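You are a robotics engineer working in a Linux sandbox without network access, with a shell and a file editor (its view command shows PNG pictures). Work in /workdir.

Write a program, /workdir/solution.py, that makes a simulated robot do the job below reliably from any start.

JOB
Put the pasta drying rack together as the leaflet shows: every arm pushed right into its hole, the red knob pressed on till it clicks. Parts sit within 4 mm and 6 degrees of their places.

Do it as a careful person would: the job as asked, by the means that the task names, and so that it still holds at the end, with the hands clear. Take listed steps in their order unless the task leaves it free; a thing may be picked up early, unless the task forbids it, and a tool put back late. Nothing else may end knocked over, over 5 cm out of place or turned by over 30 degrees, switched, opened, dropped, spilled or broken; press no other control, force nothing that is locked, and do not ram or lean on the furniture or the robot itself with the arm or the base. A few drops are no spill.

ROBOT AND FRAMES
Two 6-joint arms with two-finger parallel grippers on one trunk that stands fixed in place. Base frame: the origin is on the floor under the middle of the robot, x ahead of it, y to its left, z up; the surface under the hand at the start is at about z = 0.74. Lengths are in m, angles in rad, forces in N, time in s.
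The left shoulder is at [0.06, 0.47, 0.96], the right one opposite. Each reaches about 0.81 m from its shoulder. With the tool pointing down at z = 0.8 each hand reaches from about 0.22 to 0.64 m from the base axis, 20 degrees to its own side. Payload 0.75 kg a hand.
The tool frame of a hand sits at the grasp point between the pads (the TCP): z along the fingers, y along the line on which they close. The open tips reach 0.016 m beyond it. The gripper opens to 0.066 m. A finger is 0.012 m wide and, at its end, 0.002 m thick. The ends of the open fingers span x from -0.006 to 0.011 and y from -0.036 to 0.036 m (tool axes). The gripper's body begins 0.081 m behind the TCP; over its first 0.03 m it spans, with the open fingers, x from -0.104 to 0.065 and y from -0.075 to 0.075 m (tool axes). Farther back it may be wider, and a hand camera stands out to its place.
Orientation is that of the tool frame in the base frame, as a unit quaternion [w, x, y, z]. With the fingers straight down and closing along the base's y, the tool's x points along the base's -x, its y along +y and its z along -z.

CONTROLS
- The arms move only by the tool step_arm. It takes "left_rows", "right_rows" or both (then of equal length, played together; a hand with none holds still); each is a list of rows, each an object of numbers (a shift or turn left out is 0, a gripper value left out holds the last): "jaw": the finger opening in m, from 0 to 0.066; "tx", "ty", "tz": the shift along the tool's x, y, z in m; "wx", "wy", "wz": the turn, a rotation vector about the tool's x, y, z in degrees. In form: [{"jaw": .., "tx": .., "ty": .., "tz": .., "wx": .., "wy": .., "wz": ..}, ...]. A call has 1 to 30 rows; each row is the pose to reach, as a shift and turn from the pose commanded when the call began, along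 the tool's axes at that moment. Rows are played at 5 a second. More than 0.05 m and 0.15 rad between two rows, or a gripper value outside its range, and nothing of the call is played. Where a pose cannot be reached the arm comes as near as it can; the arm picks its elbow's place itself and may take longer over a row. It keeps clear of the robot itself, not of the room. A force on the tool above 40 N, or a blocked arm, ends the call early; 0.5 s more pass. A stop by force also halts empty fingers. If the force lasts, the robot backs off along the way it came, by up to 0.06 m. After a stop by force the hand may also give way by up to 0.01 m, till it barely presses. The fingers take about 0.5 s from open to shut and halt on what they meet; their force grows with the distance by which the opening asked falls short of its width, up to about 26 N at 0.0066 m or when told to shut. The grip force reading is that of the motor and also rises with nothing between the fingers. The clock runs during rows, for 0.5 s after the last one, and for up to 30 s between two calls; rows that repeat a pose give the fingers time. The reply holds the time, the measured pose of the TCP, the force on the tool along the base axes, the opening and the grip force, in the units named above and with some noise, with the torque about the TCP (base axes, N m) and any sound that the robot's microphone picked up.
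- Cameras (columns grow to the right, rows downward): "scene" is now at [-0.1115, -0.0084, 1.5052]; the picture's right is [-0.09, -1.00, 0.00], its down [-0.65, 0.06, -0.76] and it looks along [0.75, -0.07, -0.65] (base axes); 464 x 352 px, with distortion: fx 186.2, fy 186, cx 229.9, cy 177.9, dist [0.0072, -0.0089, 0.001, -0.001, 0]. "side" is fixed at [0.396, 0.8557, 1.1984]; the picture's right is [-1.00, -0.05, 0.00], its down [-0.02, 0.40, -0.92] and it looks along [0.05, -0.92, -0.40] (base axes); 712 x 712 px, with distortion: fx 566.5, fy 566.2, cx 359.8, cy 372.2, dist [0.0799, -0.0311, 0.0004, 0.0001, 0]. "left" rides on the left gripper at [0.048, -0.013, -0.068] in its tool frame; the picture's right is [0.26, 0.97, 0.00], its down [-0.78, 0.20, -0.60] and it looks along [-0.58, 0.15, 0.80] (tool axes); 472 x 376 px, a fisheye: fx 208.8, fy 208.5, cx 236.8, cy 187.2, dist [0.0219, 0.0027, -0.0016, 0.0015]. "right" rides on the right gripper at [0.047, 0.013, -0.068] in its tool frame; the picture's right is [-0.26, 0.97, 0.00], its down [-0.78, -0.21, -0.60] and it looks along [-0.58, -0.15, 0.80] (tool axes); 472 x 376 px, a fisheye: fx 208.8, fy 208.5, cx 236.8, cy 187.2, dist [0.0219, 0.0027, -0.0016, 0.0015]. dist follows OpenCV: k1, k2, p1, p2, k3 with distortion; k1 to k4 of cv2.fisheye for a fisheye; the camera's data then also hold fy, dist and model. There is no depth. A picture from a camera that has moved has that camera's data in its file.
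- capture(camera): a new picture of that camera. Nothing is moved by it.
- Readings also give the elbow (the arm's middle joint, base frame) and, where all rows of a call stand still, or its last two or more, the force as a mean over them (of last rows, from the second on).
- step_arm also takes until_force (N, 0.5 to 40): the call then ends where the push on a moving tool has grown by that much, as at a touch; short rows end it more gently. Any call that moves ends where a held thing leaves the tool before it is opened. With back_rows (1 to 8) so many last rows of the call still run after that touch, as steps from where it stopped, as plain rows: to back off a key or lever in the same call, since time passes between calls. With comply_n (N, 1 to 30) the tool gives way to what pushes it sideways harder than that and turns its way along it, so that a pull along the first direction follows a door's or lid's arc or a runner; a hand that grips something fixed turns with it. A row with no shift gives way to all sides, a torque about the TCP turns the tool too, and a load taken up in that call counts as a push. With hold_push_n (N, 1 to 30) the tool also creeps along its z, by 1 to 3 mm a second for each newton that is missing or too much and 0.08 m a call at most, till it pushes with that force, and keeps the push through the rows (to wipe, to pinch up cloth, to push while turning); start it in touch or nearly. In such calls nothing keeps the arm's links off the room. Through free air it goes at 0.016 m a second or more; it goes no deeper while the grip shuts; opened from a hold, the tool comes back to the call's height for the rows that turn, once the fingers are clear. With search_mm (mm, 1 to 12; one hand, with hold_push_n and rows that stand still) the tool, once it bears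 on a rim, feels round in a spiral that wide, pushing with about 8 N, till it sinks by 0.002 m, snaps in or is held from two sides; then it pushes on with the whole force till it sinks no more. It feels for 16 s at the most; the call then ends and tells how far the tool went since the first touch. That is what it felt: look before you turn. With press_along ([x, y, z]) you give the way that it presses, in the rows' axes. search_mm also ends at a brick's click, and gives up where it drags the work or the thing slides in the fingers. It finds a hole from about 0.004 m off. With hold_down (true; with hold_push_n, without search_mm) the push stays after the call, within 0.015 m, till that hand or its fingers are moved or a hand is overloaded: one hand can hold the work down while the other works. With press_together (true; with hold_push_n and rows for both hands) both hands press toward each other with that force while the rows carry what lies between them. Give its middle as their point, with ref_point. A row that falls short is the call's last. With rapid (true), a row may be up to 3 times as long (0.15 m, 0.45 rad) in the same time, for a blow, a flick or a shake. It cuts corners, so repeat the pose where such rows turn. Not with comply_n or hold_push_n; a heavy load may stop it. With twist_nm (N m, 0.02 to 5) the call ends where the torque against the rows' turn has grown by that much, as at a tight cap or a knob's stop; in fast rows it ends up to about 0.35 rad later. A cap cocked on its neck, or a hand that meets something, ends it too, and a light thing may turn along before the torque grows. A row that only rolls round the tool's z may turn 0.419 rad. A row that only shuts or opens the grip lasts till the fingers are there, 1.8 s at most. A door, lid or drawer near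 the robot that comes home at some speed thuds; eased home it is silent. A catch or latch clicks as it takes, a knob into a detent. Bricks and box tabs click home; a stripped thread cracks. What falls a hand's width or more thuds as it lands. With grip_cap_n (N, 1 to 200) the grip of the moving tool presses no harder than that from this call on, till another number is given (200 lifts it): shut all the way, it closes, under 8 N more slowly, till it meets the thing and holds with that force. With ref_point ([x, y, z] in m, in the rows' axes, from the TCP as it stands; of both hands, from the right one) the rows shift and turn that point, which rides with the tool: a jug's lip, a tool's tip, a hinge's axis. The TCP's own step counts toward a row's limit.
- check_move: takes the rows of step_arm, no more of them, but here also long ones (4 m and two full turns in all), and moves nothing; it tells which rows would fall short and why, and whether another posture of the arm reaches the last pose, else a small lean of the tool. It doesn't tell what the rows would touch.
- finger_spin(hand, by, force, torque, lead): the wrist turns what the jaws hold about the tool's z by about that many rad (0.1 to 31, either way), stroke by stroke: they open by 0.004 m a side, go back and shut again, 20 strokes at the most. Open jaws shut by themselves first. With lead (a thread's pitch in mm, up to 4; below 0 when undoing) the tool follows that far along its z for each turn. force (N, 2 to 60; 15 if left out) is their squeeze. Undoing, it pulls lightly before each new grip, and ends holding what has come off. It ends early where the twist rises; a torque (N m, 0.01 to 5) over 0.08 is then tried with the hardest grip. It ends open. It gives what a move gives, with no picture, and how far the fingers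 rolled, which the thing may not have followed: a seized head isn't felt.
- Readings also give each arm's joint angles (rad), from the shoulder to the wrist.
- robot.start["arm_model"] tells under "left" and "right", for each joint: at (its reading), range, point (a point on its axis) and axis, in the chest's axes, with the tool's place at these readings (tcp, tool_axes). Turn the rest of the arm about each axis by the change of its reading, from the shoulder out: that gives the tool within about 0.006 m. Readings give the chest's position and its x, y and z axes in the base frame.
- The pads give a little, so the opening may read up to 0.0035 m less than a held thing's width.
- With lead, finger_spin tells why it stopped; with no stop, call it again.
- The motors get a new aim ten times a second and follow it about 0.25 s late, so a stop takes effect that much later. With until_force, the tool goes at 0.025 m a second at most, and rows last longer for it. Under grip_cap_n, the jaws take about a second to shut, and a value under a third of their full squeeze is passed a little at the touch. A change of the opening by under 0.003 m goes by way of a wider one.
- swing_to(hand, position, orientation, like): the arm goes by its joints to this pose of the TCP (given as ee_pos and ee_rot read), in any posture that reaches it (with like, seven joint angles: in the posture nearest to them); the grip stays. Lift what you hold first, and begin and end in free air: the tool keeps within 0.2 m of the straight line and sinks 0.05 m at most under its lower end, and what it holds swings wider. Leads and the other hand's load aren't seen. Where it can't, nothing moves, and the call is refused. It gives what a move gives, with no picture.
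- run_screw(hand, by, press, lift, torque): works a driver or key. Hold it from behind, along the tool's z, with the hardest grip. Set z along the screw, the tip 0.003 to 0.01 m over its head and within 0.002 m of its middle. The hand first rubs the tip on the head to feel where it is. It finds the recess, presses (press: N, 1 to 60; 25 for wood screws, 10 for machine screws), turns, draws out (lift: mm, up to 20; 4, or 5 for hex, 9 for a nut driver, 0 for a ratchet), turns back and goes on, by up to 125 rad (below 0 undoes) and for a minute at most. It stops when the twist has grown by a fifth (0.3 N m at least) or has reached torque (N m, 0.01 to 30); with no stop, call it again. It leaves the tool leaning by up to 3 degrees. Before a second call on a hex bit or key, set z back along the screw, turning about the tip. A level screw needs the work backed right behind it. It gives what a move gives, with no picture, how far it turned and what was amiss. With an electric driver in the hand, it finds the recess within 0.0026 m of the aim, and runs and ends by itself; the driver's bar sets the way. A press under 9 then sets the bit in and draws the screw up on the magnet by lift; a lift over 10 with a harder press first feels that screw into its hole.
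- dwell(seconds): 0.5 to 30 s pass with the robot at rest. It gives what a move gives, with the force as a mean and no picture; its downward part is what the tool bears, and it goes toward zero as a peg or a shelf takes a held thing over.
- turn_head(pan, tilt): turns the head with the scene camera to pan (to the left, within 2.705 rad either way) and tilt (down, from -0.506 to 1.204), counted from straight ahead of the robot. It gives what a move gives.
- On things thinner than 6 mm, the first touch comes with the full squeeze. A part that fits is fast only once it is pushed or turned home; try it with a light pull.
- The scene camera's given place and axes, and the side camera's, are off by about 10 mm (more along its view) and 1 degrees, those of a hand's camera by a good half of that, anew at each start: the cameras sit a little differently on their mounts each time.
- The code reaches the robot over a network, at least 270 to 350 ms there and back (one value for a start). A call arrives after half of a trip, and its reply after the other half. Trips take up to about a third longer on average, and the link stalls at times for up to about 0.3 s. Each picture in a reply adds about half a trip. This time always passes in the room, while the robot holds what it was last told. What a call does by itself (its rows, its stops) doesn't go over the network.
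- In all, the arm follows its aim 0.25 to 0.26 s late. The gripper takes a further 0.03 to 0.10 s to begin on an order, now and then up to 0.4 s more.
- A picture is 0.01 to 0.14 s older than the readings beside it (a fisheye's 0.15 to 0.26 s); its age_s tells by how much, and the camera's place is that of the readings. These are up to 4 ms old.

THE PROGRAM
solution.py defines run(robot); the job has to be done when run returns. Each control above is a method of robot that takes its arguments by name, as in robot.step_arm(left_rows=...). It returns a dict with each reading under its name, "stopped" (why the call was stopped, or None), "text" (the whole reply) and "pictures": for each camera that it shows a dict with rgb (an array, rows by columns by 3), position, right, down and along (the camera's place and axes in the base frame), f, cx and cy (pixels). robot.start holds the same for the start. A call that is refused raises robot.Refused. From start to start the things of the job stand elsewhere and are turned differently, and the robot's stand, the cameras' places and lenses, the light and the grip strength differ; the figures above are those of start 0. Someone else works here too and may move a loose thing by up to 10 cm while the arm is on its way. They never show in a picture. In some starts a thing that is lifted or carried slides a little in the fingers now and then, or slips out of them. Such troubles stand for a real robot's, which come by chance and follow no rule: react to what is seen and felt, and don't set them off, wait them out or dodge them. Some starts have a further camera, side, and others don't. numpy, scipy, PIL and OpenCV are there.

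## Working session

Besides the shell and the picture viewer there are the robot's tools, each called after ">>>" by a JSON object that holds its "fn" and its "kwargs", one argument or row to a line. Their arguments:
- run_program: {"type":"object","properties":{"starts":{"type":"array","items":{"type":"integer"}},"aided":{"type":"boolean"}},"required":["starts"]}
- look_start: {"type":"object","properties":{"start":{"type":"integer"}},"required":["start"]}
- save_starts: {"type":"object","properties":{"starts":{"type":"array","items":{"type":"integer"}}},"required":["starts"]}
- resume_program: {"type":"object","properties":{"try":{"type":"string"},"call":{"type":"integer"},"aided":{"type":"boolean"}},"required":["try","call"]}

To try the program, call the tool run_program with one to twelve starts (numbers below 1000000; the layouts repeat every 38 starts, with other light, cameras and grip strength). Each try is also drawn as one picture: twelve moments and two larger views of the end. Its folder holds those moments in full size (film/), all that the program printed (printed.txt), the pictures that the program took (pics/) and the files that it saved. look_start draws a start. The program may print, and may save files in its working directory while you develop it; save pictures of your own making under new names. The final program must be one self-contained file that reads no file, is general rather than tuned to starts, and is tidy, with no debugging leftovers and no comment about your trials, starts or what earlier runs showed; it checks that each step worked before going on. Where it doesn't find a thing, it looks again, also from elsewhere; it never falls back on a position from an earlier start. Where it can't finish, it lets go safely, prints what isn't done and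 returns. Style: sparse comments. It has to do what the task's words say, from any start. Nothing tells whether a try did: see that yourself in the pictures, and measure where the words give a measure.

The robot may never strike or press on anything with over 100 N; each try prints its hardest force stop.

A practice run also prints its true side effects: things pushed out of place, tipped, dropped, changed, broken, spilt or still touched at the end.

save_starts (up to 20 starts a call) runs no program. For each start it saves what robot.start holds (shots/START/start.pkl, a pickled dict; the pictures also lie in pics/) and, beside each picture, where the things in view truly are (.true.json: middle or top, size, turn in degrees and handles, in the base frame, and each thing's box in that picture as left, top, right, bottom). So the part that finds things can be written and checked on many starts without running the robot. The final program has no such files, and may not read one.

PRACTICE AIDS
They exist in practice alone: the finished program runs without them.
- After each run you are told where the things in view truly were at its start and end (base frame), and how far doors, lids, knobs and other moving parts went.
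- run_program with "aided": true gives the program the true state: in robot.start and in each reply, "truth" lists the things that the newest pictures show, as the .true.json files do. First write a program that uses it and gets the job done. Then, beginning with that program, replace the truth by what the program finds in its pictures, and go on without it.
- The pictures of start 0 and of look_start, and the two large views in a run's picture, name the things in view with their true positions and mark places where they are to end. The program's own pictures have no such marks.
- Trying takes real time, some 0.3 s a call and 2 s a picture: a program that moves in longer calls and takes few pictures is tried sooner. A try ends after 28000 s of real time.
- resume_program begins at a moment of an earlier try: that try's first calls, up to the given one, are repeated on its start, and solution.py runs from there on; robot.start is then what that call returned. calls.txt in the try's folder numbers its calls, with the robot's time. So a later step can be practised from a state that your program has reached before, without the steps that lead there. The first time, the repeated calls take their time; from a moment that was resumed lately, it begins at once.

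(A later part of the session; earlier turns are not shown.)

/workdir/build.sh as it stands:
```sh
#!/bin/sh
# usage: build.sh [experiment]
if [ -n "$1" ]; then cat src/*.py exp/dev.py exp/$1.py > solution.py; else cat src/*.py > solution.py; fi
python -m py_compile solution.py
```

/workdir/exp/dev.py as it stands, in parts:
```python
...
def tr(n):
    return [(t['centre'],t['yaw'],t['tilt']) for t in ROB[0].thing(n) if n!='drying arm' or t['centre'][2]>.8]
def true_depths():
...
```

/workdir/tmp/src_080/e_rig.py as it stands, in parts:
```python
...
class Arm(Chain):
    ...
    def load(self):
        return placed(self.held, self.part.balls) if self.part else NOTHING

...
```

```bash
cd /workdir && sed -n 236,385p src/g_job.py
```

```text
        poses = [[vantage(target, azimuth + a, elevation + e, distance + d)] for a, e, d in changes]
        q, ease = (np.concatenate(x) for x in zip(arm.ease(poses, 0), arm.ease(poses, 1)))
        q, cost = q[ease > 0.04, 0], (np.tile(np.abs(changes) @ [1, 1.2, 8], 2) - ease)[ease > 0.04]
        self.bodies["other hand"] = keep_off
        try:
            room = self.room(arm, q, OPEN, ignore=("other arm",)) if len(q) else np.zeros(0)
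            if not (room > 0.012).any():
                raise Trouble(f"the {arm.side} hand has nowhere to look from")
            cost += 60 * (0.03 - room).clip(0) + 100 * (room <= 0.012) + 0.04 * np.abs(q - arm.q).sum(1)
        finally:
            del self.bodies["other hand"]
        if arm.elbow_room(q[cost.argmin()]) < 0.04:
            self.park(self.other(arm))
        arm.travel(q[cost.argmin()], OPEN)

    # -------------------------------------------------------- taking and leaving

    def entries(self, arm, part, G, holes):
        """For each way into a hole: its cost, and the postures along it."""
        q, ease = arm.ease([entry(part, H, G) for _, H in holes])
        # Gripped steeply, a dowel shows its own hand too little of the post at the low holes.
        blind = (part is DOWEL and holes[0][1][2, 3] < 0.89) * 4 * max(0.68 - G[2, 2], 0)
        cost = np.array([cost for cost, _ in holes]) + blind - 3 * ease + 0.15 * np.abs(q[:, 1, 3])
        return cost + 100 * (ease < 0.04) + 100 * awkward(part, G), q

    def plan(self, arm, part, spot, holes):
        """The best grasp that the arm can reach and bring to a hole: cost, part's pose, grasp, posture before it."""
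        options = list(grasps(part, spot.pose))
        q, ease = arm.ease([[T @ G @ frame(-Z * 0.04), T @ G, frame(Z * 0.05) @ T @ G] for _, T, G in options])
        best, fallen = (100, None, None, None), part is POST and spot.pose[2, 2] < 0.9
        variety = np.random.default_rng(self.tries).random(len(options)) * 0.4 * (self.tries > 1)
        for k in np.flatnonzero(ease > 0.04):
            cost, T, G = options[k]
            cost += 0.15 * abs(q[k, 1, 3]) - 3 * ease[k] + variety[k]
            if holes:
                limit = 5 if part is KNOB else MAKESHIFT if fallen else 200
                cost += min(self.entries(arm, part, G, holes)[0].min(), limit)
            if cost < best[0]:
                room = self.room(arm, q[k], part.jaw, ignore=(spot.name, "other arm")).min()
                off_rack = spacing(arm.body(q[k], part.jaw), self.bodies.get("rack", NOTHING)).min()
                cost += 60 * max(0.004 - room, 0) + 100 * (room < -0.012) + 10 * max(0.04 - off_rack, 0)
                best = cheapest([best, (cost, T, G, q[k, 0])])
        return best

    def close_on(self, arm, part, shape, T, G):
        """Homes in on the part from a little way off, and grips it."""
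        for far in (True, False):
            view = arm.look()
            pose = locate(view, shape, T, view.doubt(T, 0.002), part.name, far).pose
            T = pose if part is POST else respun(pose, T)
            if far:
                arm.slide(T @ G @ frame(-Z * (0.022 if part is STRAY else 0.015)))
        if part is STRAY:
            arm.touch(T @ G)
        else:
            arm.slide(T @ G)
            arm.settle(T @ G, 0.0015, 3)
        held = inv(arm.pose) @ T
        arm.clasp(part.width, part is not POST)
        if not -0.006 < arm.width - part.width < 0.003:
            self.let_go(arm, part)
            raise Trouble(f"the fingers missed the {part.name}")
        return frame(-Y * apply(held, G[:3, 3] * Z)[1]) @ held

    def fetch(self, arm, part, spot, holes):
        self.tried.append(spot.pose[:3, 3])
        cost, T, G, q = self.plan(arm, part, spot, holes)
        above = [arm.trace([T @ G @ frame(-Z * 0.07), frame(Z * up) @ T @ G @ frame(-Z * back)], q)
                 for up, back in ((0.05, 0.1), (0.02, 0.1), (0.02, 0.07))]
        arm.travel(next((path[-1] for path in above if path is not None), q), part.jaw)
        for k in range(1 if part is DOWEL else 3):
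            seen = self.recognise(arm.look(), part, T)
            if k and norm(gap(T, seen)[3:]) < 0.2:
                break
            if part is DOWEL and seen[2, 3] < BOARD_TOP + 0.011:
                part, holes = STRAY, []
            if part is not STRAY and norm((seen - T)[:2, 3]) < 0.018:
                self.correct((seen - T)[:3, 3] * [1, 1, 0], seen[:3, 3], 0.25)
            self.bodies[spot.name] = placed(seen, part.balls)
            cost, T, G, q = self.plan(arm, part, Spot(spot.name, seen), holes)
            if cost > 50:
                raise Trouble(f"the {part.name} is out of reach")
            arm.travel(q, part.jaw)
        arm.held = self.close_on(arm, part, part.loose_shape, T, G)
        arm.part, arm.origin = part, arm.pose @ arm.held
        self.vacated += [frame(arm.origin[:3, 3], aim(heading(arm.origin[:, 2]), 0))] * (part is DOWEL)
        del self.bodies[spot.name]
        self.tried.pop()
        if part is POST and T[2, 2] < 0.9 and cost > MAKESHIFT - 3:
            self.drag(arm)
            raise Trouble("the post lies too far off")
        arm.slide(frame(Z * 0.05) @ arm.pose, step=0.006)
        felt(arm)

    def drag(self, arm):
        """Draws the fallen post over the table toward the shoulder, as far as the way is clear."""
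        way = unit((arm.shoulder - arm.pose[:3, 3]) * [1, 1, 0])
        poses = [frame(way * d + Z * 0.001) @ arm.pose for d in np.arange(0, 0.125, 0.01)]
        q = arm.trace(poses, arm.q)
        if q is not None:
            room = self.room(arm, q, arm.width, arm.load)
            arm.slide(poses[np.cumprod(room[1:] > room[0] - 0.003).sum()], step=0.005, free=False)
        self.let_go(arm, POST)

    def fetch_any(self, part, holes):
        spot = min(self.candidates(part), key=lambda spot: self.failures(spot.pose))
        cost, arm = cheapest((self.plan(arm, part, spot, holes)[0], arm) for arm in self.arms)
        if cost > 50:
            self.tried.append(spot.pose[:3, 3])
            raise Trouble(f"the {part.name} is out of reach")
        self.fetch(arm, part, spot, holes)
        return arm

    def let_go(self, arm, part):
        arm.slide(arm.pose, free=False)
        arm.part = None
        arm.grip(part.width + 0.007)
        arm.grip(part.jaw)
        arm.slide(arm.pose @ frame(-Z * 0.05))

    def free_rests(self, arm):
        """Poses of the hand, with costs, that lay its dowel in a rest. One that hangs swings level as it lands."""
        held = swung(arm.held, min(120 * DEG - np.arccos(arm.held[2, 2]), 0))
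        G = inv(held)
        G = frame(-Z * (G[2, 3] - np.clip(G[2, 3], -0.025, 0.025))) @ turn(-Z * heading(G[:, 2])) @ G
        rests = [(0, T) for T in self.vacated] + [(2, board @ rest) for board, _ in self.slabs[1:] for rest in RESTS]
        costs, rests = zip(*[(cost, T @ end) for cost, T in rests for end in (np.eye(4), DOWN)])
        loose = np.vstack([NOTHING] + [balls for name, balls in self.bodies.items() if "arm" in name])
        room = spacing(np.array([placed(T, DOWEL.balls) for T in rests]), loose).min(1)
        return [T @ G for T in rests], costs + 200 * (0.02 - room).clip(0)

    def berths(self, arm):
        """Poses of the hand, with their costs, that lay its knob on the open table so that it can be taken properly."""
        reach, apart = (norm((FIELD - p)[..., :2], axis=2) for p in (arm.shoulder, self.foot[:3, 3]))
        cost = np.abs(reach - 0.44) + 6 * (0.07 - self.scene.open_table()).clip(0)
        cost += 3 * (0.24 - apart).clip(0) + 0.2 * apart
        place = FIELD.reshape(-1, 3)[cost.argmin()] + Z * (TABLE + 0.018)
        poses = [frame(place, R) @ frame(-arm.held[:3, 3]) for R in FROM_ABOVE]
        axes = np.array([(T @ arm.held)[:3, 2] for T in poses])
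        ease = arm.ease([[frame(place, aim(heading(-axis), 55 * DEG, np.pi))] for axis in axes])[1]
        return poses, 4 * np.abs(axes[:, 2] - 0.33) + 20 * (axes[:, 2] - 0.5).clip(0) - 3 * ease.clip(-0.3)

    def put_back(self, arm):
        with suppress(Unseen):
            felt(arm)
        if arm.part is POST:
            poses, cost = [arm.origin @ inv(arm.held)], 0
        else:
            poses, cost = self.berths(arm) if arm.part is KNOB else self.free_rests(arm)
        lift = 0.05 if arm.part is POST else 0.09
```

```bash
cd /workdir && cat src/f_joint.py && cat src/c_shapes.py
```

```text
# ---------------------------------------------------------------- fitting one part into another

@dataclass(eq=False)
class Part:
    name: str
    shape: object
    loose_shape: object  # where it lies ready
    lead_shape: object  # what shows of it from the side while it is held
    sunk_shape: object  # and once it is in its hole
    balls: np.ndarray
    width: float
    jaw: float
    tip: np.ndarray  # the end that goes in first, with z pointing the way in
    depth: float
    slant: float  # how far askew it may enter
    slip: tuple  # how far it may shift and turn in the fingers, its axis being z and the jaws' line y


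DOWN = turn(X * np.pi)
POST = Part("post", post_shape, post_shape, post_shape, partial(post_shape, tenon=False),
            balls=rod(Z * 0.02, Z * 0.228, 0.021), width=2 * POST_R, jaw=OPEN, tip=DOWN,
            depth=TENON_LENGTH, slant=1.8 * DEG, slip=([0.008, 0.001, 0.016], [0.02, 0.12, 0.04]))
DOWEL = Part("arm", dowel_shape, partial(dowel_shape, bright=-1), held_dowel_shape,
             partial(dowel_shape, span=(-DOWEL_HALF, 0.043)),
             balls=rod(-Z * 0.069, Z * 0.069, 0.0065), width=2 * DOWEL_R, jaw=0.042, tip=frame(Z * DOWEL_HALF),
             depth=HOLE_DEPTH, slant=1.4 * DEG, slip=([0.002, 0.001, 0.01], [0.02, 0.05, 0.01]))
STRAY = replace(DOWEL, name="stray arm", loose_shape=dowel_shape, jaw=0.032)
KNOB = Part("knob", knob_shape, knob_shape, knob_shape, partial(knob_shape, peg=False),
            balls=np.array([[0, 0, 0, 0.0185], [0, 0, -0.022, 0.007]]), width=0.035, jaw=OPEN,
            tip=frame(Z * PEG_END) @ DOWN, depth=PEG_LENGTH, slant=2.5 * DEG,
            slip=([0.005, 0.001, 0.005], [0.15, 0.15, 0.01]))
DITHER = np.array([[0, 0], [0, 0], [1, 0], [-1, 0], [0, 1], [0, -1]]) * 0.0015


def locate(view, shape, T, cov, what, wide=False, others=()):
    """Fits the shape within cov of T; where that leaves doubt, also near the other poses, each with its cov."""
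    fit = view.search(shape, T, cov) if wide else view.follow(shape, T, cov)
    for other in others:
        if fit.share < 0.72:
            other = view.search(shape, *other)
            fit = other if other.score > fit.score + 3 and other.share > fit.share + 0.16 else fit
    if fit.share < 0.45 + 0.015 * fit.surprise:
        raise Unseen(f"the {what} wasn't seen where it should be")
    return fit


def in_fingers(T, shift, angle):
    """Covariance of the pose T in the hand, in its own axes, for a part that shifts and turns between the pads."""
    A = adjoint(inv(T) @ frame(PAD, between(Z, T[:3, 2])))
    return A @ spread(shift, angle) @ A.T


def swung(held, angle):
    return frame(PAD) @ turn(Y * angle) @ frame(-PAD) @ held


def felt(arm, wide=True):
    """Looks how the held part sits in the fingers, where it may have slid or swung."""
    view = arm.look()
    guess, cov = view.tool @ arm.held, in_fingers(arm.held, *arm.part.slip)
    swings = [swung(arm.held, angle) for angle in (0, 0.5, -0.4, 1, 1.5, 2)]
    others = [(view.tool @ T, in_fingers(T, *arm.part.slip) + in_fingers(T, [0.006, 0, 0.006], Y * 0.25))
              for T in swings]
    fit = locate(view, arm.part.shape, guess, cov if wide else cov / 3, "held " + arm.part.name, wide, others)
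    arm.held = inv(view.tool) @ (fit.pose if arm.part is POST else respun(fit.pose, guess))
    return view, fit


def awkward(part, G):
    """Whether the hand, so placed on the part, would be in the way at the hole."""
    if part is KNOB:
        return G[2, 2] > -0.47 or G[2, 0] > -0.3 or abs(G[2, 1]) > 0.22
    return part is STRAY or part is DOWEL and not 0.31 < G[2, 2] < 0.88


class Joint:
    """A held part on its way into a hole of the site, with the other hand looking on from the side."""

    def __init__(self, arm, watcher, shape, site, seen, hole):
        self.arm, self.watcher, self.part = arm, watcher, arm.part
        self.shape, self.seen, self.last, self.hole = shape, seen, seen, hole
        self.target, self.tip, self.snaps = site @ hole, arm.held @ arm.part.tip, arm.rig.snaps

    def offset(self):
        """The tip's pose in the hole's frame, by the arm's readings."""
        return inv(self.target) @ self.arm.pose @ self.tip

    def compare(self, view, site, part):
        """The tip's pose in the hole's frame as one picture shows it, and its covariance."""
        tip = part.pose @ self.part.tip
        offset = inv(site.pose @ self.hole) @ tip
        A, B, ray = adjoint(inv(tip) @ site.pose), adjoint(inv(self.part.tip)), np.r_[view.eye(tip), 0, 0, 0]
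        cov = A @ inv(site.info) @ A.T + B @ inv(part.info) @ B.T
        cov += np.outer(ray, ray) * (0.003 * norm(ray) / self.part.width) ** 2
        return offset if self.part is POST else respun(offset, np.eye(4)), cov + spread(0.0003, 0.004)

    def covering(self, T):
        return [shell(placed(T, self.part.balls))] + list(finger_hulls(T @ inv(self.arm.held), self.arm.width))

    def side_view(self):
        """The watcher's picture, the site in it, and where the readings put the part."""
        view = self.watcher.look()
        guess = self.seen @ self.hole @ self.offset() @ inv(self.part.tip)
        bare = view.without(self.covering(guess))
        shoved = [(self.last, spread(0.012, 0.05))]
        site = locate(bare, self.shape, self.last, spread(0.003, 0.025), "hole", others=shoved)
        self.last = site.pose
        return view, site, guess

    def own_view(self, view, part, offset, cov):
        guess, A = part.pose @ self.part.tip @ inv(offset) @ inv(self.hole), adjoint(self.hole)
        view, swing = view.without(self.covering(part.pose)[:1]), in_fingers(self.arm.held @ self.part.tip, 0, Y * 0.05)
        try:
            site = locate(view, self.shape, guess, A @ (cov + swing + spread(0.002, 0.02)) @ A.T, "hole")
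        except Unseen:
            return []
        offset, cov = self.compare(view, site, part)
        return [(offset, cov + swing)]

    def check_spiral(self, view, T):
        """The holes repeat along their spiral; only the tenon tells which turn of it the post's fit is on."""
        scores = {i: view.refine(post_shape, T @ SPIRAL[i], spread(0.002, 0.02)).score for i in range(-3, 4)}
        best = max(scores, key=lambda i: scores[i] + 3 * (i == 0))
        if best:
            self.arm.held, self.arm.origin = self.arm.held @ SPIRAL[best], self.arm.origin @ SPIRAL[best]
            raise Trouble("the post faces another way than it seemed to")

    def note_swing(self, own_view, seen):
        """Only the watcher can tell how a dowel has swung between the pads; its own hand then tells how it has slid."""
        arm = self.arm
        swing = rotvec(between(arm.held[:3, 2], arm.pose[:3, :3].T @ seen[:3, 2]))[1]
        arm.held = swung(arm.held, swing)
        if abs(swing) > 0.1:
            T, cov = own_view.tool @ arm.held, in_fingers(arm.held, [0.003, 0.002, 0.015], [0.06, 0.01, 0.01])
            arm.held = inv(own_view.tool) @ respun(own_view.search(dowel_shape, T, cov).pose, T)

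    def measure(self, wide=False):
        """Corrects the tip's place from both hands' pictures; tells whether all that should show it did."""
        arm, before = self.arm, self.arm.held
        own = felt(arm, wide) if wide or self.part is not POST else None
        if self.part is DOWEL and awkward(DOWEL, inv(arm.held)):
            raise Stuck("the arm has swung in the fingers")
        if wide or self.part is KNOB:
            self.tip = arm.held @ inv(before) @ self.tip
        view, site, guess = self.side_view()
        cov = spread(*((0.008, 0.04) if wide else (0.003, 0.025)), self.part.tip[:3, 3])
        cov += in_fingers(arm.held, 0, Y * (0.1 if wide else 0.02))
        view = view if wide else view.without(self.covering(guess)[1:])
        part = locate(view, self.part.lead_shape, guess, cov, self.part.name, wide)
        if wide and self.part is POST:
            self.check_spiral(view, part.pose)
        estimates = [self.compare(view, site, part)]
        if self.part is not POST:
            estimates += self.own_view(*own, *estimates[0])
        self.seen, self.tip = site.pose, inv(arm.pose) @ self.target @ fuse(estimates)
        if self.part is DOWEL:
            self.note_swing(own[0], part.pose)
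        return len(estimates) > 1 or self.part is POST

    def progress(self):
        """Where the tip is in the hole's frame, and how far the hole has given way."""
        view, site, T = self.side_view()
        if self.part is not DOWEL:
            cov = spread(0.003, 0.025, self.part.tip[:3, 3])
            T = locate(view.without(self.covering(T)[1:]), self.part.sunk_shape, T, cov, self.part.name).pose
        hole = site.pose @ self.hole
        return (inv(hole) @ T @ self.part.tip)[:3, 3], (inv(self.seen @ self.hole) @ hole)[2, 3]

    def stand_off(self, distance):
        """Brings the tip before the hole, coming from behind so that no joint has slack on the way in."""
        self.arm.slide(*[self.target @ frame(-Z * d) @ inv(self.tip) for d in (distance + 0.007, distance)])

    def creep(self, aside, advance):
        x = self.offset()[:3, 3]
        self.arm.nudge(self.target[:3, :3] @ np.r_[0.8 * (aside - x[:2]) * (x[2] < -0.001), advance])

    def push(self, distance):
        n = int(abs(distance) / 0.004) + 1
        self.arm.nudge(*np.outer(np.arange(1, n + 1) / n, self.target[:3, 2] * distance))

    def back_off(self, distance):
        if self.offset()[2, 3] > -distance:
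            self.push(-distance - self.offset()[2, 3])

    def align(self):
        for k in range(6):
            self.stand_off(0.013)
            sure = self.measure()
            x = gap(frame(-Z * 0.013), self.offset())
            if norm(x[:3]) < 0.005 and norm(x[3:]) < self.part.slant * (1 + k / 4) and (sure or k > 2):
                return
        raise Trouble(f"the {self.part.name} wouldn't line up")

    def try_hole(self, aside):
        self.align()
        for _ in range(7):
            x = self.offset()[:3, 3]
            if x[2] > -0.005 and norm(x[:2] - aside) < 0.0007:
                break
            self.creep(aside, np.clip(0.6 * (-0.003 - x[2]), -0.003, 0.004))
        for _ in range(3):
            self.creep(aside, min(0.004, self.part.depth - 0.003 - self.offset()[2, 3]))
        tip = self.progress()[0]
        if 0.0025 < tip[2] <= 0.006:
            self.push(0.005)
            tip = self.progress()[0]
        return tip[2] if norm(tip[:2]) < 0.007 else 0

    def enter(self):
        """Gets the tip a little way into the hole, and tells how far."""
        try:
            self.measure(wide=True)
            for aside in DITHER * (1 + self.arm.rig.tries % 2):
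                depth = self.try_hole(aside)
                if depth > 0.006:
                    return depth
                self.back_off(0.008)
            raise Trouble(f"the {self.part.name} wouldn't go in")
        except Trouble:
            self.back_off(0.03)
            raise

    def drive(self, depth):
        """Pushes the post on until it bottoms, and tells whether it is right in."""
        with suppress(Trouble):
            self.push(TENON_LENGTH - depth + 0.002)
            for _ in range(6):
                before, depth = depth, self.progress()[0][2]
                if depth > TENON_LENGTH - 0.002 or depth < before + 0.0005:
                    break
                self.push(0.004)
        return depth > TENON_LENGTH - 0.004

    def stroke(self, depth):
        """Sends a dowel home with fingers that slide along it: held fast, it would wedge in the loose post."""
        self.arm.grip(0, 1)
        with suppress(Trouble):
            for _ in range(4):
                self.push(max(HOLE_DEPTH + 0.005 - depth, 0.006))
                (_, _, depth), give = self.progress()
                if depth > HOLE_DEPTH + 0.005 or give > 0.012 and depth > 0.015:
                    break

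    def press(self):
        """Presses the knob on. It is fast if it clicks, or else if the post comes along at a light pull."""
        arm, rig = self.arm, self.arm.rig
        for force in (4, 8, 14, 22):
            if rig.snaps == self.snaps:
                rig.call("step_arm", **{arm.side + "_rows": [{}] * 10}, hold_push_n=force,
                         press_along=(-arm.pose[2, :3]).tolist())
        arm.resync()
        if rig.snaps > self.snaps:
            return True
        self.push(-0.011)
        (_, _, depth), give = self.progress()
        fast = depth > PEG_LENGTH - 0.004 and give < -0.003
        self.push(0.001 - give if fast else -0.02)
        return fast


# ---------------------------------------------------------------- the parts
# Frames: foot at the socket's mouth, post at the tenon's end, knob at the middle of its ball (all z up);
# a dowel (one of the rack's arms) at its middle with z along it; a board at the middle of its top.

TABLE, BOARD_HEIGHT = 0.74, 0.012
FOOT_HALF, FOOT_HEIGHT, SOCKET_HALF = 0.08, 0.026, 0.0126
BOARD_TOP, FOOT_TOP = TABLE + BOARD_HEIGHT, TABLE + FOOT_HEIGHT
POST_R, POST_LENGTH, TENON_HALF, TENON_LENGTH = 0.02, 0.245, 0.011, 0.02
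HOLE_DEPTH = 0.029
DOWEL_R, DOWEL_HALF = 0.006, 0.075
PEG_R, PEG_LENGTH, PEG_END = 0.0049, 0.0118, -0.027
KNOB_PROFILE = np.c_[[0, 12.9, 13.6, 17.5, 17.4, 15.3, 4.2, 0], [-15.2, -15.2, -12, -4.1, 4.7, 8.7, 16, 16]] / 1000
KNOB_RESTS = [aim(way * DEG, (tilt - 90) * DEG) for tilt in (70, 105, 145) for way in range(0, 360, 20)]
KNOB_RESTS += [aim(0, np.pi / 2)]
RESTS = [frame([-0.126 + 0.048 * k, 0, 0.018], aim(np.pi / 2, 0)) for k in range(4)]
PAD = np.array([0.0037, 0, 0.002])
QUARTERS = [turn(Z * k * np.pi / 2) for k in range(4)]
SPIRAL = {i: frame(Z * 0.01662 * i, rot(Z * 135 * DEG * i)) for i in range(-3, 8)}
HOLES = [SPIRAL[i] @ frame([POST_R, 0, 0.1049], aim(np.pi, 0)) for i in range(8)]
DROOP = frame(X * 0.0004) @ turn(-Y * 0.03)
BORE = arc(0.006, 0.003, 0, np.pi, 16, 1)


def countersink():
    out, depth = BORE[:, 6:], np.zeros(len(BORE))
    for _ in range(8):
        P = out * (0.0084 - 0.8 * depth)[:, None] + np.outer(depth, Z)
        depth = POST_R - np.sqrt(POST_R ** 2 - P[:, 1] ** 2)
    return np.c_[P, unit(np.roll(P, -1, 0) - np.roll(P, 1, 0)), out * (out[:, :1] < 0)]


RIM = countersink()


def fingers_shape(width):
    E = []
    for side in ([1, 1, 1], [1, -1, 1]):
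        tip = np.array([PAD[0], width / 2, 0.016])
        for a, b, bright in (([-4.2, 0, 0], [4.2, 0, 0], Z), ([-5.5, 0, -1.5], [-10.6, 0, -30], -X),
                             ([5.6, 0, -1.5], [12.5, 8.5, -30], X)):
            E.append(line((tip + np.array(a) / 1000) * side, (tip + np.array(b) / 1000) * side, 12, bright))
    return lambda eye: np.vstack(E)


def finger_hulls(tool, width):
    P = np.array([[-5.3, 0, 16], [5.3, 0, 16], [-5.3, 2, 16], [5.3, 2, 16], [-20, 2.5, -65], [22, 14, -37],
                  [24, 28, -40], [-24, 28, -40], [20, 10, -70], [20, 28, -70]]) / 1000 + [PAD[0], width / 2, 0]
    P = np.array([a + (b - a) * t for a in P for b in P for t in (0, 0.25, 0.5)])
    rail = [[0.015, y, z] for y in (-0.015, 0.015) for z in (-0.073, -0.1)]
    return [apply(tool, points) for points in (P, P * [1, -1, 1], rail)]


def outline(half_x, half_y, r):
    E = []
    for k, Q in enumerate(QUARTERS):
        a, b = (half_y, half_x) if k % 2 else (half_x, half_y)
        E += [moved(Q, line([a, r - b, 0], [a, b - r, 0], 10, X)),
              moved(Q @ frame([a - r, b - r, 0]), arc(r, 0, np.pi / 4, np.pi / 4, 4, 1))]
    return np.vstack(E)


def slab(eye, E, height):
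    facing = (unit(eye - E[:, :3]) * E[:, 6:]).sum(1)
    low, crease = E[facing > 0.1], E[facing > 0.3]
    low[:, 2] -= height
    crease[:, 6:] *= -1
    return np.vstack([E[facing < -0.05], low, crease])


FOOT_OUTLINE = outline(FOOT_HALF, FOOT_HALF, 0.0203)
SOCKET = np.vstack([moved(Q, line([SOCKET_HALF, -0.01, 0], [SOCKET_HALF, 0.01, 0], 6, X)) for Q in QUARTERS])


def foot_shape(eye):
    E = slab(eye, FOOT_OUTLINE, FOOT_HEIGHT - 0.002)
    return np.vstack([E, SOCKET[unit(eye - SOCKET[:, :3])[:, 2] * 0.4 < np.abs((unit(eye) * SOCKET[:, 6:]).sum(1))]])


def plain_post_shape(eye):
    near, above = heading(eye), (eye[2] - POST_LENGTH) / norm(eye[:2])
    E = [flanks(eye, POST_R, TENON_LENGTH + 0.004, POST_LENGTH - 0.003, 30), arc(POST_R, TENON_LENGTH, near, 1.2, 12)]
    if above < 0.6:
        E.append(arc(POST_R, POST_LENGTH - 0.0005, near, 1.2, 12))
        E[-1][:, 8] = above > 0.06
    if above > 0.06:
        E.append(arc(POST_R - 0.0005, POST_LENGTH, near + np.pi, 1.2, 12))
    if above > 0.3:
        E.append(arc(0.005, POST_LENGTH, 0, np.pi, 8, 1))
    return np.vstack(E)


def post_shape(eye, first_open=0, tenon=True):
    E = [plain_post_shape(eye)]
    for H in HOLES[first_open:]:
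        e = unit(apply(inv(H), eye))
        if e[2] < -0.35:
            bore = -e[2] - BORE[:, 6:] @ e > 0.15
            rim = (~bore | (np.abs(BORE[:, 6]) > 0.7)) & (RIM[:, 1] / POST_R * e[1] - e[2] > 0.15)
            E.append(moved(H, np.vstack([BORE[bore], RIM[rim]])))
    for Q in QUARTERS if tenon else ():
        e, h = Q[:3, :3].T @ eye, TENON_HALF
        seen = TENON_LENGTH - 0.002 - max(e[2] - TENON_LENGTH, 0) * 0.009 / (norm(e[:2]) - POST_R)
        if e[0] > 0.03 and seen > 0:
            E.append(moved(Q, line([h, -0.009, 0], [h, 0.009, 0], 6)))
        if (e[0] > h) != (e[1] > h) and seen > 0:
            E.append(moved(Q, line([h, h, 0.002], [h, h, 0.002 + seen], 5)))
    return np.vstack(E)


def dowel_shape(eye, bright=0, span=(-DOWEL_HALF, DOWEL_HALF)):
    E = [flanks(eye, DOWEL_R, span[0] + 0.003, span[1] - 0.003, min(int(norm(eye[:2]) / 0.002) + 1, 18), bright)]
    for end in np.sign([z for z in span if abs(z) == DOWEL_HALF]):
        facing = eye[2] * end > DOWEL_HALF
        half, n = (np.pi, 20) if eye[2] * end > DOWEL_HALF + 0.3 * norm(eye[:2]) and not bright else (0.9, 9)
        rim = arc(DOWEL_R - 0.0006, end * (DOWEL_HALF - 0.0003), heading(eye) + np.pi * facing, half, n)
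        rim[:, 8] = end * bright
        E.append(rim)
    return np.vstack(E)


def held_dowel_shape(eye):
    return np.vstack([dowel_shape(eye, span=span) for span in ((0.032, DOWEL_HALF), (-DOWEL_HALF, -0.025))])


def rack_shape(eye, count):
    """The post in its foot, with the roots of the arms that are in."""
    E = [post_shape(eye, count, False)]
    for H in (H @ DROOP for H in HOLES[:count]):
        root = moved(H, flanks(apply(inv(H), eye), DOWEL_R, -0.04, -0.004, 6))
        ray = unit(eye[:2] - root[:, :2])
        ahead = -(root[:, :2] * ray).sum(1)
        E.append(root[(ahead < 0) | (norm(root[:, :2] + ray * ahead[:, None], axis=1) > POST_R + 0.001)])
    return np.vstack(E)


def lathe(eye, profile):
    """Outline of a turned body whose profile is given as rows of radius and height."""
    (r, z), (dr, dz) = profile[:-1].T, np.diff(profile, axis=0).T
    edge = np.arccos(np.clip((dz * r + dr * (eye[2] - z)) / (dz * norm(eye[:2]) + 1e-12), -1, 1))
    E = []
    for (k, t), s in itertools.product(enumerate(edge), (1, -1)):
        if 0 < t < np.pi:
            E.append(moved(turn(Z * (heading(eye) + s * t)), line(*np.insert(profile[k:k + 2], 1, 0, 1), 4)))
        if k and abs(t - edge[k - 1]) > 0.25:
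            E.append(arc(*profile[k], heading(eye) + s * (t + edge[k - 1]) / 2, abs(t - edge[k - 1]) / 2, 4))
    return np.vstack(E)


def knob_shape(eye, peg=True):
    E = [lathe(eye, KNOB_PROFILE)]
    seen = PEG_LENGTH - max(eye[2] - PEG_END - PEG_LENGTH, 0) * 0.008 / max(norm(eye[:2]) - 0.013, 1e-3)
    if peg and seen > 0.003:
        side = heading(eye) + (np.pi if eye[2] < PEG_END else 0)
        E += [flanks(eye, PEG_R, PEG_END + 0.001, PEG_END + seen - 0.001, 5), arc(PEG_R - 0.0003, PEG_END, side, 1, 5)]
    return np.vstack(E)
```

```bash
cd /workdir && cat exp/turn.py exp/full.py exp/r1136.py exp/probe.py; ls exp; ls runs | tail -30; cat tools/endcheck.py; nproc
```

```text
def main(r):
    j=Job(r); j.attempt(j.prepare); j.attempt(j.register); j.attempt(j.draw_foot); j.attempt(j.set_post)
    j.survey()
    for v in ((0,.012,1,-.003),(0,.012,1,-.006),(0,0,1,-.004),(.003,.012,2,-.004),(0.003,.012,1,-.004)):
      for a in (90,-90):
        LIFT[:]=v; say('LIFT',v)
        def f(): j.turn_rack(a*DEG); j.park()
        j.attempt(f)
def main(r):
    S=pickle.load(open('/workdir/runs/077_start1136/states.pkl','rb'))
    call=104 if any(t['name']=='rack post' and abs(t['centre'][0]-.624)<.01 for t in r.truth) or r.start['t']>150 else 37
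    name,a,st=pickle.loads(S[call])
    j=Job(r); arms=st.pop('arms'); j.__dict__.update(st); j.pan=None
    for arm,d in zip(j.arms,arms):
        arm.__dict__.update(d)
    steps=list(j.agenda().values())
    for s in (steps[4:7] if call==104 else steps[2:3]): j.attempt(s)
    say('FAR',tr('rack foot'))
def main(r):
    r.capture(camera='scene'); print('DEPTHS',true_depths(),tr('rack post'))
base.py
chaos.py
chaospost.py
dev.py
drop.py
droppost.py
e1.py
e10.py
e11.py
e12.py
e13.py
e14.py
e15.py
e16.py
e17.py
e18.py
e19.py
e2.py
e20.py
e21.py
e22.py
e3.py
e4.py
e5.py
e6.py
e7.py
e8.py
e9.py
far.py
far2.py
full.py
g1.py
jam.py
knob.py
post.py
probe.py
push.py
r1007.py
r1136.py
rub.py
short.py
shove.py
topple.py
turn.py
080_start1146
080_start1147
080_start1148
081_start1149
081_start1150
081_start1151
081_start1152
081_start1153
081_start1154
081_start1155
081_start1156
081_start1157
081_start1158
081_start1159
081_start1160
082_start1161
082_start1162
082_start1163
082_start1164
082_start1165
082_start1166
082_start1167
082_start1168
082_start1169
082_start1170
082_start1171
082_start1172
083_start1170
084_start1169
085_start1166
# usage: endcheck.py < lines "start post_x post_y post_z yaw | x y z yaw ; ... | knob x y z"
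import sys,numpy as np
for line in sys.stdin:
    if not line.strip(): continue
    a,b,c=line.split('|'); a=np.array(a.split(),float); D=np.array([r.split() for r in b.split(';')],float); k=np.array(c.split(),float)
    D=D[D[:,2].argsort()]; az=np.radians(a[4]+135*np.arange(8))
    want=np.c_[a[1]+.065*np.cos(az),a[2]+.065*np.sin(az),.848+.0166*np.arange(8)]
    off=np.linalg.norm(D[:,:3]-want,axis=1)*1000; ang=(D[:,3]-np.degrees(az)+90)%180-90
    print(int(a[0]),'n',len(D),'max off %.1f mm'%off.max(),'max radial %.1f'%(1000*(np.linalg.norm(D[:,:2]-a[1:3],axis=1)-.065)).max(),'max angle %.0f'%np.abs(ang).max(),'post z',a[3],'knob %.1f mm'%(1000*np.linalg.norm(k-[a[1],a[2],1.0])))
2
```

```bash
cd /workdir && ls runs/082_start1169 runs/084_start1169; sed -n 505,600p runs/082_start1169/calls.txt | cut -c1-200; cat tmp/r13.py; cat tmp/mine.py
```

```text
runs/082_start1169:
calls.txt
film
film.png
pics
printed.txt
solution.py

runs/084_start1169:
calls.txt
dev.txt
film
film.png
log.pkl
notes.pkl
pics
printed.txt
solution.py
states.pkl
505 795.5 s swing_to
506 796.7 s swing_to
507 797.1 s capture
508 799.7 s swing_to
509 801.2 s swing_to
510 802.9 s swing_to
511 805.1 s swing_to
512 805.5 s capture
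513 808.8 s swing_to
514 810.7 s swing_to
515 812.2 s step_arm
516 812.6 s capture
517 815.1 s swing_to
518 816.8 s swing_to
519 817.2 s capture
520 819.9 s step_arm
521 820.3 s capture
522 821.8 s step_arm
523 823.2 s step_arm
524 825.6 s step_arm
525 827.4 s step_arm
526 830.1 s step_arm
527 830.4 s capture
528 833.5 s swing_to
529 835.0 s swing_to
530 836.5 s swing_to
531 838.1 s step_arm
532 838.5 s capture
533 842.1 s swing_to
534 844.4 s swing_to
535 846.7 s swing_to
536 847.1 s capture
537 848.4 s capture
538 850.7 s step_arm
539 851.0 s capture
540 851.6 s capture
541 854.4 s step_arm
542 854.8 s capture
543 855.4 s capture
544 856.6 s step_arm
545 857.7 s step_arm
546 858.8 s step_arm
547 859.9 s step_arm
548 861.0 s step_arm
549 862.1 s step_arm
550 862.4 s capture
551 863.9 s step_arm
552 866.2 s step_arm
553 866.6 s capture
554 868.6 s step_arm
555 869.0 s capture
556 870.6 s step_arm
557 870.9 s capture
558 872.2 s step_arm
559 873.7 s step_arm
560 875.2 s step_arm
561 877.1 s step_arm
562 878.3 s swing_to
563 878.6 s capture
564 881.5 s swing_to
565 883.0 s swing_to
566 885.0 s swing_to
567 886.3 s swing_to
568 888.3 s swing_to
569 890.3 s swing_to
570 890.7 s capture
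571 894.1 s swing_to
572 896.1 s swing_to
573 897.6 s step_arm
574 898.0 s capture
575 901.9 s step_arm
576 902.2 s capture
577 904.7 s step_arm
578 905.1 s capture
579 906.7 s step_arm
580 908.2 s step_arm
581 909.6 s step_arm
582 916.5 s step_arm
583 922.2 s step_arm
584 923.3 s step_arm
585 924.8 s step_arm
586 926.2 s step_arm
587 928.1 s step_arm
588 928.4 s capture
589 932.0 s swing_to
590 933.7 s swing_to
591 935.6 s swing_to
592 937.5 s swing_to
593 939.0 s step_arm
594 939.3 s capture
595 941.9 s swing_to
596 943.1 s swing_to
597 943.5 s capture
598 946.3 s step_arm
599 946.7 s capture
600 948.2 s step_arm
import pickle,glob,os,numpy as np
tot=0; full=0
for f in sorted(glob.glob('/workdir/tmp/mined/*.pkl')):
    R=pickle.load(open(f,'rb')); name=os.path.basename(f)[:-4]
    S={i:[] for i in range(8)}
    for c,(n,k,o) in enumerate(R):
        if n!='capture' or 'truth' not in o: continue
        p=[t for t in o['truth'] if t['name']=='rack post']
        if not p or p[0]['tilt']>0 or abs(p[0]['centre'][2]-.867)>.0015: continue
        for t in o['truth']:
            if t['name']=='drying arm' and t['centre'][2]>.84:
                i=int(round((t['centre'][2]-.848)/.0166)); d=95-1000*np.linalg.norm(np.subtract(t['centre'],p[0]['centre'])[:2])
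                if i<8 and d>20: S[i].append((c,d))
    full+=len(S[7])>0
    for i,s in S.items():
        if len(s)<6: continue
        tot+=1; c,d=np.array(s).T
        # keep distinct readings only
        keep=np.r_[True,np.abs(np.diff(d))>1e-6]; c1=c[keep]; d1=d[keep]; cb=np.r_[c[np.r_[keep[1:],True]]]
        best=(0,0)
        for k in range(1,len(d1)):
            drop=np.median(d1[max(0,k-4):k])-np.median(d1[k:k+4]); step=d1[k-1]-d1[k]
            if min(drop,step)>best[0]: best=(min(drop,step),k)
        if best[0]>1.25:
            k=best[1]; print(name,'arm',i,'drop %.1f between calls %d-%d'%(best[0],cb[k-1],c1[k]),d1[max(0,k-3):k].round(1),d1[k:k+4].round(1),'arms in',sum(len(S[j])>0 and S[j][0][0]<=c1[k] for j in S))
print(tot,'arms',full,'full runs')
import pickle,glob,os,sys,numpy as np
from multiprocessing import Pool
def one(d):
    out='/workdir/tmp/mined/'+os.path.basename(d)+'.pkl'
    if os.path.exists(out): return
    f=open(d+'/log.pkl','rb'); R=[]
    while True:
        try: x=pickle.load(f)
        except Exception: break
        if isinstance(x,list): break
        n,k,o=x; R.append((n,k,{a:(list(b) if a=='pictures' else b) for a,b in o.items() if a not in('text','arm_model')}))
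    pickle.dump(R,open(out,'wb'))
if __name__=='__main__':
    os.makedirs('/workdir/tmp/mined',exist_ok=True)
    D=[os.path.dirname(p) for p in glob.glob('/workdir/runs/*/log.pkl') if int(p.split('/')[3][:3])>=49]
    print(len(D)); Pool(4).map(one,D,1)
```

```bash
cd /workdir && python3 tmp/r13.py 2>&1 | tail -20; cat > tmp/r15.py <<'E'
import pickle,sys,numpy as np
np.set_printoptions(precision=4,suppress=True,linewidth=220)
R=pickle.load(open('/workdir/tmp/mined/%s.pkl'%sys.argv[1],'rb'))
for c in range(int(sys.argv[2]),int(sys.argv[3])):
    n,k,o=R[c]; s=''
    for side in('left','right'):
        if side+'_rows' in k:
            r=k[side+'_rows']; s+='%s %d rows jaw %s cap %s F %s w %.4f g %.0f'%(side,len(r),r[-1].get('jaw'),k.get('grip_cap_n'),np.array(o[side+'_wrist_force']),o[side+'_width'],o[side+'_grasp_force'])+' pos %s'%np.array(o[side+'_ee_pos'])
    if n=='capture':
        s=k['camera']; p=[t for t in o.get('truth',[]) if t['name']=='rack post']
        if p:
            s+=' post %s %s %s '%(p[0]['centre'],p[0]['yaw'],p[0]['tilt'])
            s+=str({int(round((t['centre'][2]-.848)/.0166)):round(float(95-1000*np.linalg.norm(np.subtract(t['centre'],p[0]['centre'])[:2])),1) for t in o['truth'] if t['name']=='drying arm' and t['centre'][2]>.84})
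    print(c,'%.1f'%o.get('t',0),n,s,o.get('heard') or '')
E
```

```text
071_start1021 arm 4 drop 1.3 between calls 446-458 [29.7] [28.4 27.6 28.4 28.8] arms in 5
071_start1021 arm 5 drop 1.3 between calls 580-591 [28.9] [27.6 28.8 27.6] arms in 7
076_start1118 arm 5 drop 1.6 between calls 612-622 [28.9] [27.3] arms in 7
081_start1159 arm 6 drop 1.6 between calls 634-644 [28.3 28.8] [26.5 26.9 27.4] arms in 7
081_start1160 arm 4 drop 2.0 between calls 430-440 [29.3] [27.  27.9 26.9 27.4] arms in 5
385 arms 48 full runs
```

```bash
cd /workdir && python3 tmp/r15.py 081_start1160 426 448; echo; python3 tmp/r15.py 081_start1159 630 650; echo;  python3 tmp/r15.py 076_start1118 608 626
```

```text
426 0.0 capture right post [0.472, -0.039, 0.867] 56.0 0 {0: 28.4, 2: 29.0, 3: 27.9, 4: 29.3, 1: 28.9} 
427 685.4 step_arm right 5 rows jaw None cap None F [3.7 7.8 3.5] w 0.0655 g 0 pos [ 0.4505 -0.0367  0.9969] 
428 0.0 capture right post [0.472, -0.039, 0.867] 56.0 0 {0: 28.4, 2: 29.0, 3: 27.9, 4: 29.3, 1: 28.9} 
429 689.0 step_arm right 2 rows jaw None cap None F [ -9.  -13.8  -0.8] w 0.0655 g 0 pos [ 0.464  -0.0376  0.9875] 
430 0.0 capture right post [0.472, -0.039, 0.867] 56.0 0 {0: 28.4, 2: 29.0, 3: 27.9, 4: 29.3, 1: 28.9} 
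431 691.8 step_arm right 2 rows jaw None cap None F [-0.5  1.   4.2] w 0.0655 g 0 pos [ 0.4705 -0.037   0.9753] 
432 693.2 step_arm right 2 rows jaw 0.047 cap 200 F [0.1 1.2 4.3] w 0.0465 g 0 pos [ 0.4714 -0.0367  0.9752] 
433 694.7 step_arm right 2 rows jaw 0 cap 200 F [-2.8 -2.5  3.8] w 0.0394 g 33 pos [ 0.4715 -0.0368  0.975 ] 
434 701.7 step_arm right 30 rows jaw None cap None F [-12.6 -10.4  -6.5] w 0.0391 g 32 pos [ 0.4691 -0.0387  0.9719] 
435 707.3 step_arm right 24 rows jaw None cap None F [13.3  7.7  3.5] w 0.0391 g 32 pos [ 0.4676 -0.0302  0.9697] 
436 708.4 step_arm right 1 rows jaw None cap None F [ 3.2  2.7 -0.5] w 0.0391 g 32 pos [ 0.4672 -0.03    0.9695] 
437 710.3 step_arm right 2 rows jaw 0.047 cap 200 F [-4.3 -4.6 -2.3] w 0.0471 g 0 pos [ 0.4668 -0.0298  0.9694] 
438 712.2 step_arm right 2 rows jaw 0.066 cap 200 F [-4.5 -3.1 -0.8] w 0.0660 g 0 pos [ 0.4668 -0.0297  0.9695] 
439 714.2 step_arm right 5 rows jaw None cap None F [12.4  8.2 -0.9] w 0.0660 g 0 pos [ 0.4692 -0.0631  1.0076] 
440 0.0 capture right post [0.466, -0.033, 0.867] 146.0 0 {0: 29.3, 2: 28.4, 3: 28.9, 4: 27.0, 1: 28.7} 
441 718.4 swing_to  
442 720.2 swing_to  
443 722.1 swing_to  
444 724.1 swing_to  
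445 725.5 step_arm left 2 rows jaw 0.042 cap 200 F [-3.6  2.3  1.7] w 0.0415 g 0 pos [0.3267 0.2335 0.8799] 
446 0.0 capture left post [0.466, -0.033, 0.867] 146.0 0 {0: 29.3, 2: 28.4, 3: 28.9, 4: 27.0, 1: 28.7} 
447 728.9 swing_to  

630 0.0 capture right post [0.468, -0.008, 0.867] 155.0 0 {3: 29.1, 2: 28.8, 5: 29.1, 4: 28.8, 1: 28.6, 0: 28.7, 6: 28.8} 
631 1022.0 step_arm right 5 rows jaw None cap None F [0.4 1.1 4. ] w 0.0660 g 0 pos [ 0.4479 -0.0145  1.0042] 
632 0.0 capture right post [0.468, -0.008, 0.867] 155.0 0 {3: 29.1, 2: 28.8, 5: 29.1, 4: 28.8, 1: 28.6, 0: 28.7, 6: 28.8} 
633 1024.8 step_arm right 2 rows jaw None cap None F [ -9.1 -14.6  -1.4] w 0.0660 g 0 pos [ 0.4587 -0.0119  0.9899] 
634 0.0 capture right post [0.468, -0.008, 0.867] 155.0 0 {3: 29.1, 2: 28.8, 5: 29.1, 4: 28.8, 1: 28.6, 0: 28.7, 6: 28.8} 
635 1027.3 step_arm right 2 rows jaw None cap None F [ -9.  -13.   -0.7] w 0.0660 g 0 pos [ 0.4665 -0.0111  0.978 ] 
636 1028.7 step_arm right 2 rows jaw 0.047 cap 200 F [ -8.3 -14.6  -1.5] w 0.0470 g 0 pos [ 0.4668 -0.0107  0.9782] 
637 1030.6 step_arm right 2 rows jaw 0 cap 200 F [ -9.3 -15.8  -0.4] w 0.0390 g 33 pos [ 0.4672 -0.0099  0.9784] 
638 1037.5 step_arm right 30 rows jaw None cap None F [-12.  -12.3  -3.7] w 0.0390 g 33 pos [ 0.4674 -0.0102  0.9801] 
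639 1043.1 step_arm right 24 rows jaw None cap None F [14.1 10.7  2.4] w 0.0390 g 33 pos [ 0.4663 -0.0037  0.9797] 
640 1044.2 step_arm right 1 rows jaw None cap None F [-9.8 -7.3 -5.6] w 0.0390 g 33 pos [ 0.4651 -0.0037  0.9795] 
641 1045.6 step_arm right 2 rows jaw 0.047 cap 200 F [-3.6 -3.4 -1.3] w 0.0470 g 0 pos [ 0.4652 -0.0036  0.9796] 
642 1047.1 step_arm right 2 rows jaw 0.066 cap 200 F [-4.2 -3.5 -2.5] w 0.0660 g 0 pos [ 0.4653 -0.0035  0.98  ] 
643 1048.9 step_arm right 5 rows jaw None cap None F [15.6 12.6  0.6] w 0.0660 g 0 pos [ 0.467  -0.0359  1.0189] 
644 0.0 capture right post [0.465, -0.007, 0.867] -118.0 0 {3: 28.6, 2: 28.8, 5: 28.6, 4: 29.2, 1: 28.8, 0: 27.9, 6: 26.5} 
645 1053.6 swing_to  
646 1055.2 swing_to  
647 1057.2 swing_to  
648 1059.0 swing_to  
649 1060.6 step_arm left 2 rows jaw 0.042 cap 200 F [-6.7  6.2  1.1] w 0.0420 g 0 pos [0.4279 0.2314 0.8827] 

608 0.0 capture right post [0.45, -0.006, 0.867] 156.0 0 {1: 28.5, 0: 28.7, 3: 29.2, 2: 28.7, 5: 28.9, 4: 28.7, 6: 28.7} 
609 1007.9 step_arm right 5 rows jaw None cap None F [0.3 1.5 3.8] w 0.0657 g 0 pos [ 0.4269 -0.0087  1.0059] 
610 0.0 capture right post [0.45, -0.006, 0.867] 156.0 0 {1: 28.5, 0: 28.7, 3: 29.2, 2: 28.7, 5: 28.9, 4: 28.7, 6: 28.7} 
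611 1011.5 step_arm right 2 rows jaw None cap None F [ -6.2 -10.7  -0.9] w 0.0657 g 0 pos [ 0.4403 -0.0079  0.9906] 
612 0.0 capture right post [0.45, -0.006, 0.867] 156.0 0 {1: 28.5, 0: 28.7, 3: 29.2, 2: 28.7, 5: 28.9, 4: 28.7, 6: 28.7} 
613 1013.5 step_arm right 2 rows jaw None cap None F [ -8.  -14.4  -1.4] w 0.0657 g 0 pos [ 0.4479 -0.0054  0.9786] 
614 1015.2 step_arm right 2 rows jaw 0.047 cap 200 F [ -8.2 -13.6  -1.9] w 0.0465 g 0 pos [ 0.4484 -0.0042  0.9794] 
615 1016.7 step_arm right 2 rows jaw 0 cap 200 F [ -6.4 -11.2  -1. ] w 0.0391 g 22 pos [ 0.4487 -0.0042  0.9795] 
616 1023.7 step_arm right 30 rows jaw None cap None F [-7.  -7.3 -2.5] w 0.0391 g 21 pos [ 0.4573 -0.0028  0.9808] 
617 1029.4 step_arm right 24 rows jaw None cap None F [14.4 11.2  3.3] w 0.0391 g 21 pos [0.4609 0.004  0.9782] 
618 1030.5 step_arm right 1 rows jaw None cap None F [-1.6 -0.1 -2.4] w 0.0387 g 22 pos [0.4608 0.004  0.9782] 
619 1031.8 step_arm right 2 rows jaw 0.047 cap 200 F [-3.9 -2.3 -3.8] w 0.0468 g 0 pos [0.4614 0.0031 0.9777] 
620 1033.7 step_arm right 2 rows jaw 0.066 cap 200 F [-3.5 -2.5 -1.5] w 0.0660 g 0 pos [0.4614 0.0031 0.9778] 
621 1035.8 step_arm right 6 rows jaw None cap None F [16.9 13.2  1.1] w 0.0660 g 0 pos [ 0.4642 -0.0295  1.0171] 
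622 0.0 capture right post [0.46, -0.002, 0.867] -122.0 0 {1: 29.3, 0: 28.1, 3: 28.7, 2: 28.6, 5: 27.3, 4: 29.1, 6: 29.5} 
623 1040.4 swing_to  
624 1042.1 swing_to  
625 1044.7 swing_to  
```

```bash
cd /workdir && cat > exp/replay.py <<'E'
def show(r,tag):
    r.capture(camera='scene'); print(tag,true_depths(),tr('rack post'),tr('rack foot'))
def main(r):
    R=pickle.load(open('/workdir/tmp/mined/081_start1160.pkl','rb'))
    show(r,'start')
    for c in range(431,440):
        n,k,o=R[c]; p=getattr(r,n)(**k); show(r,'%d %s w %.4f'%(c,p['right_ee_pos'],p['right_width']))
E
./build.sh replay
```

```text
(no output)
```

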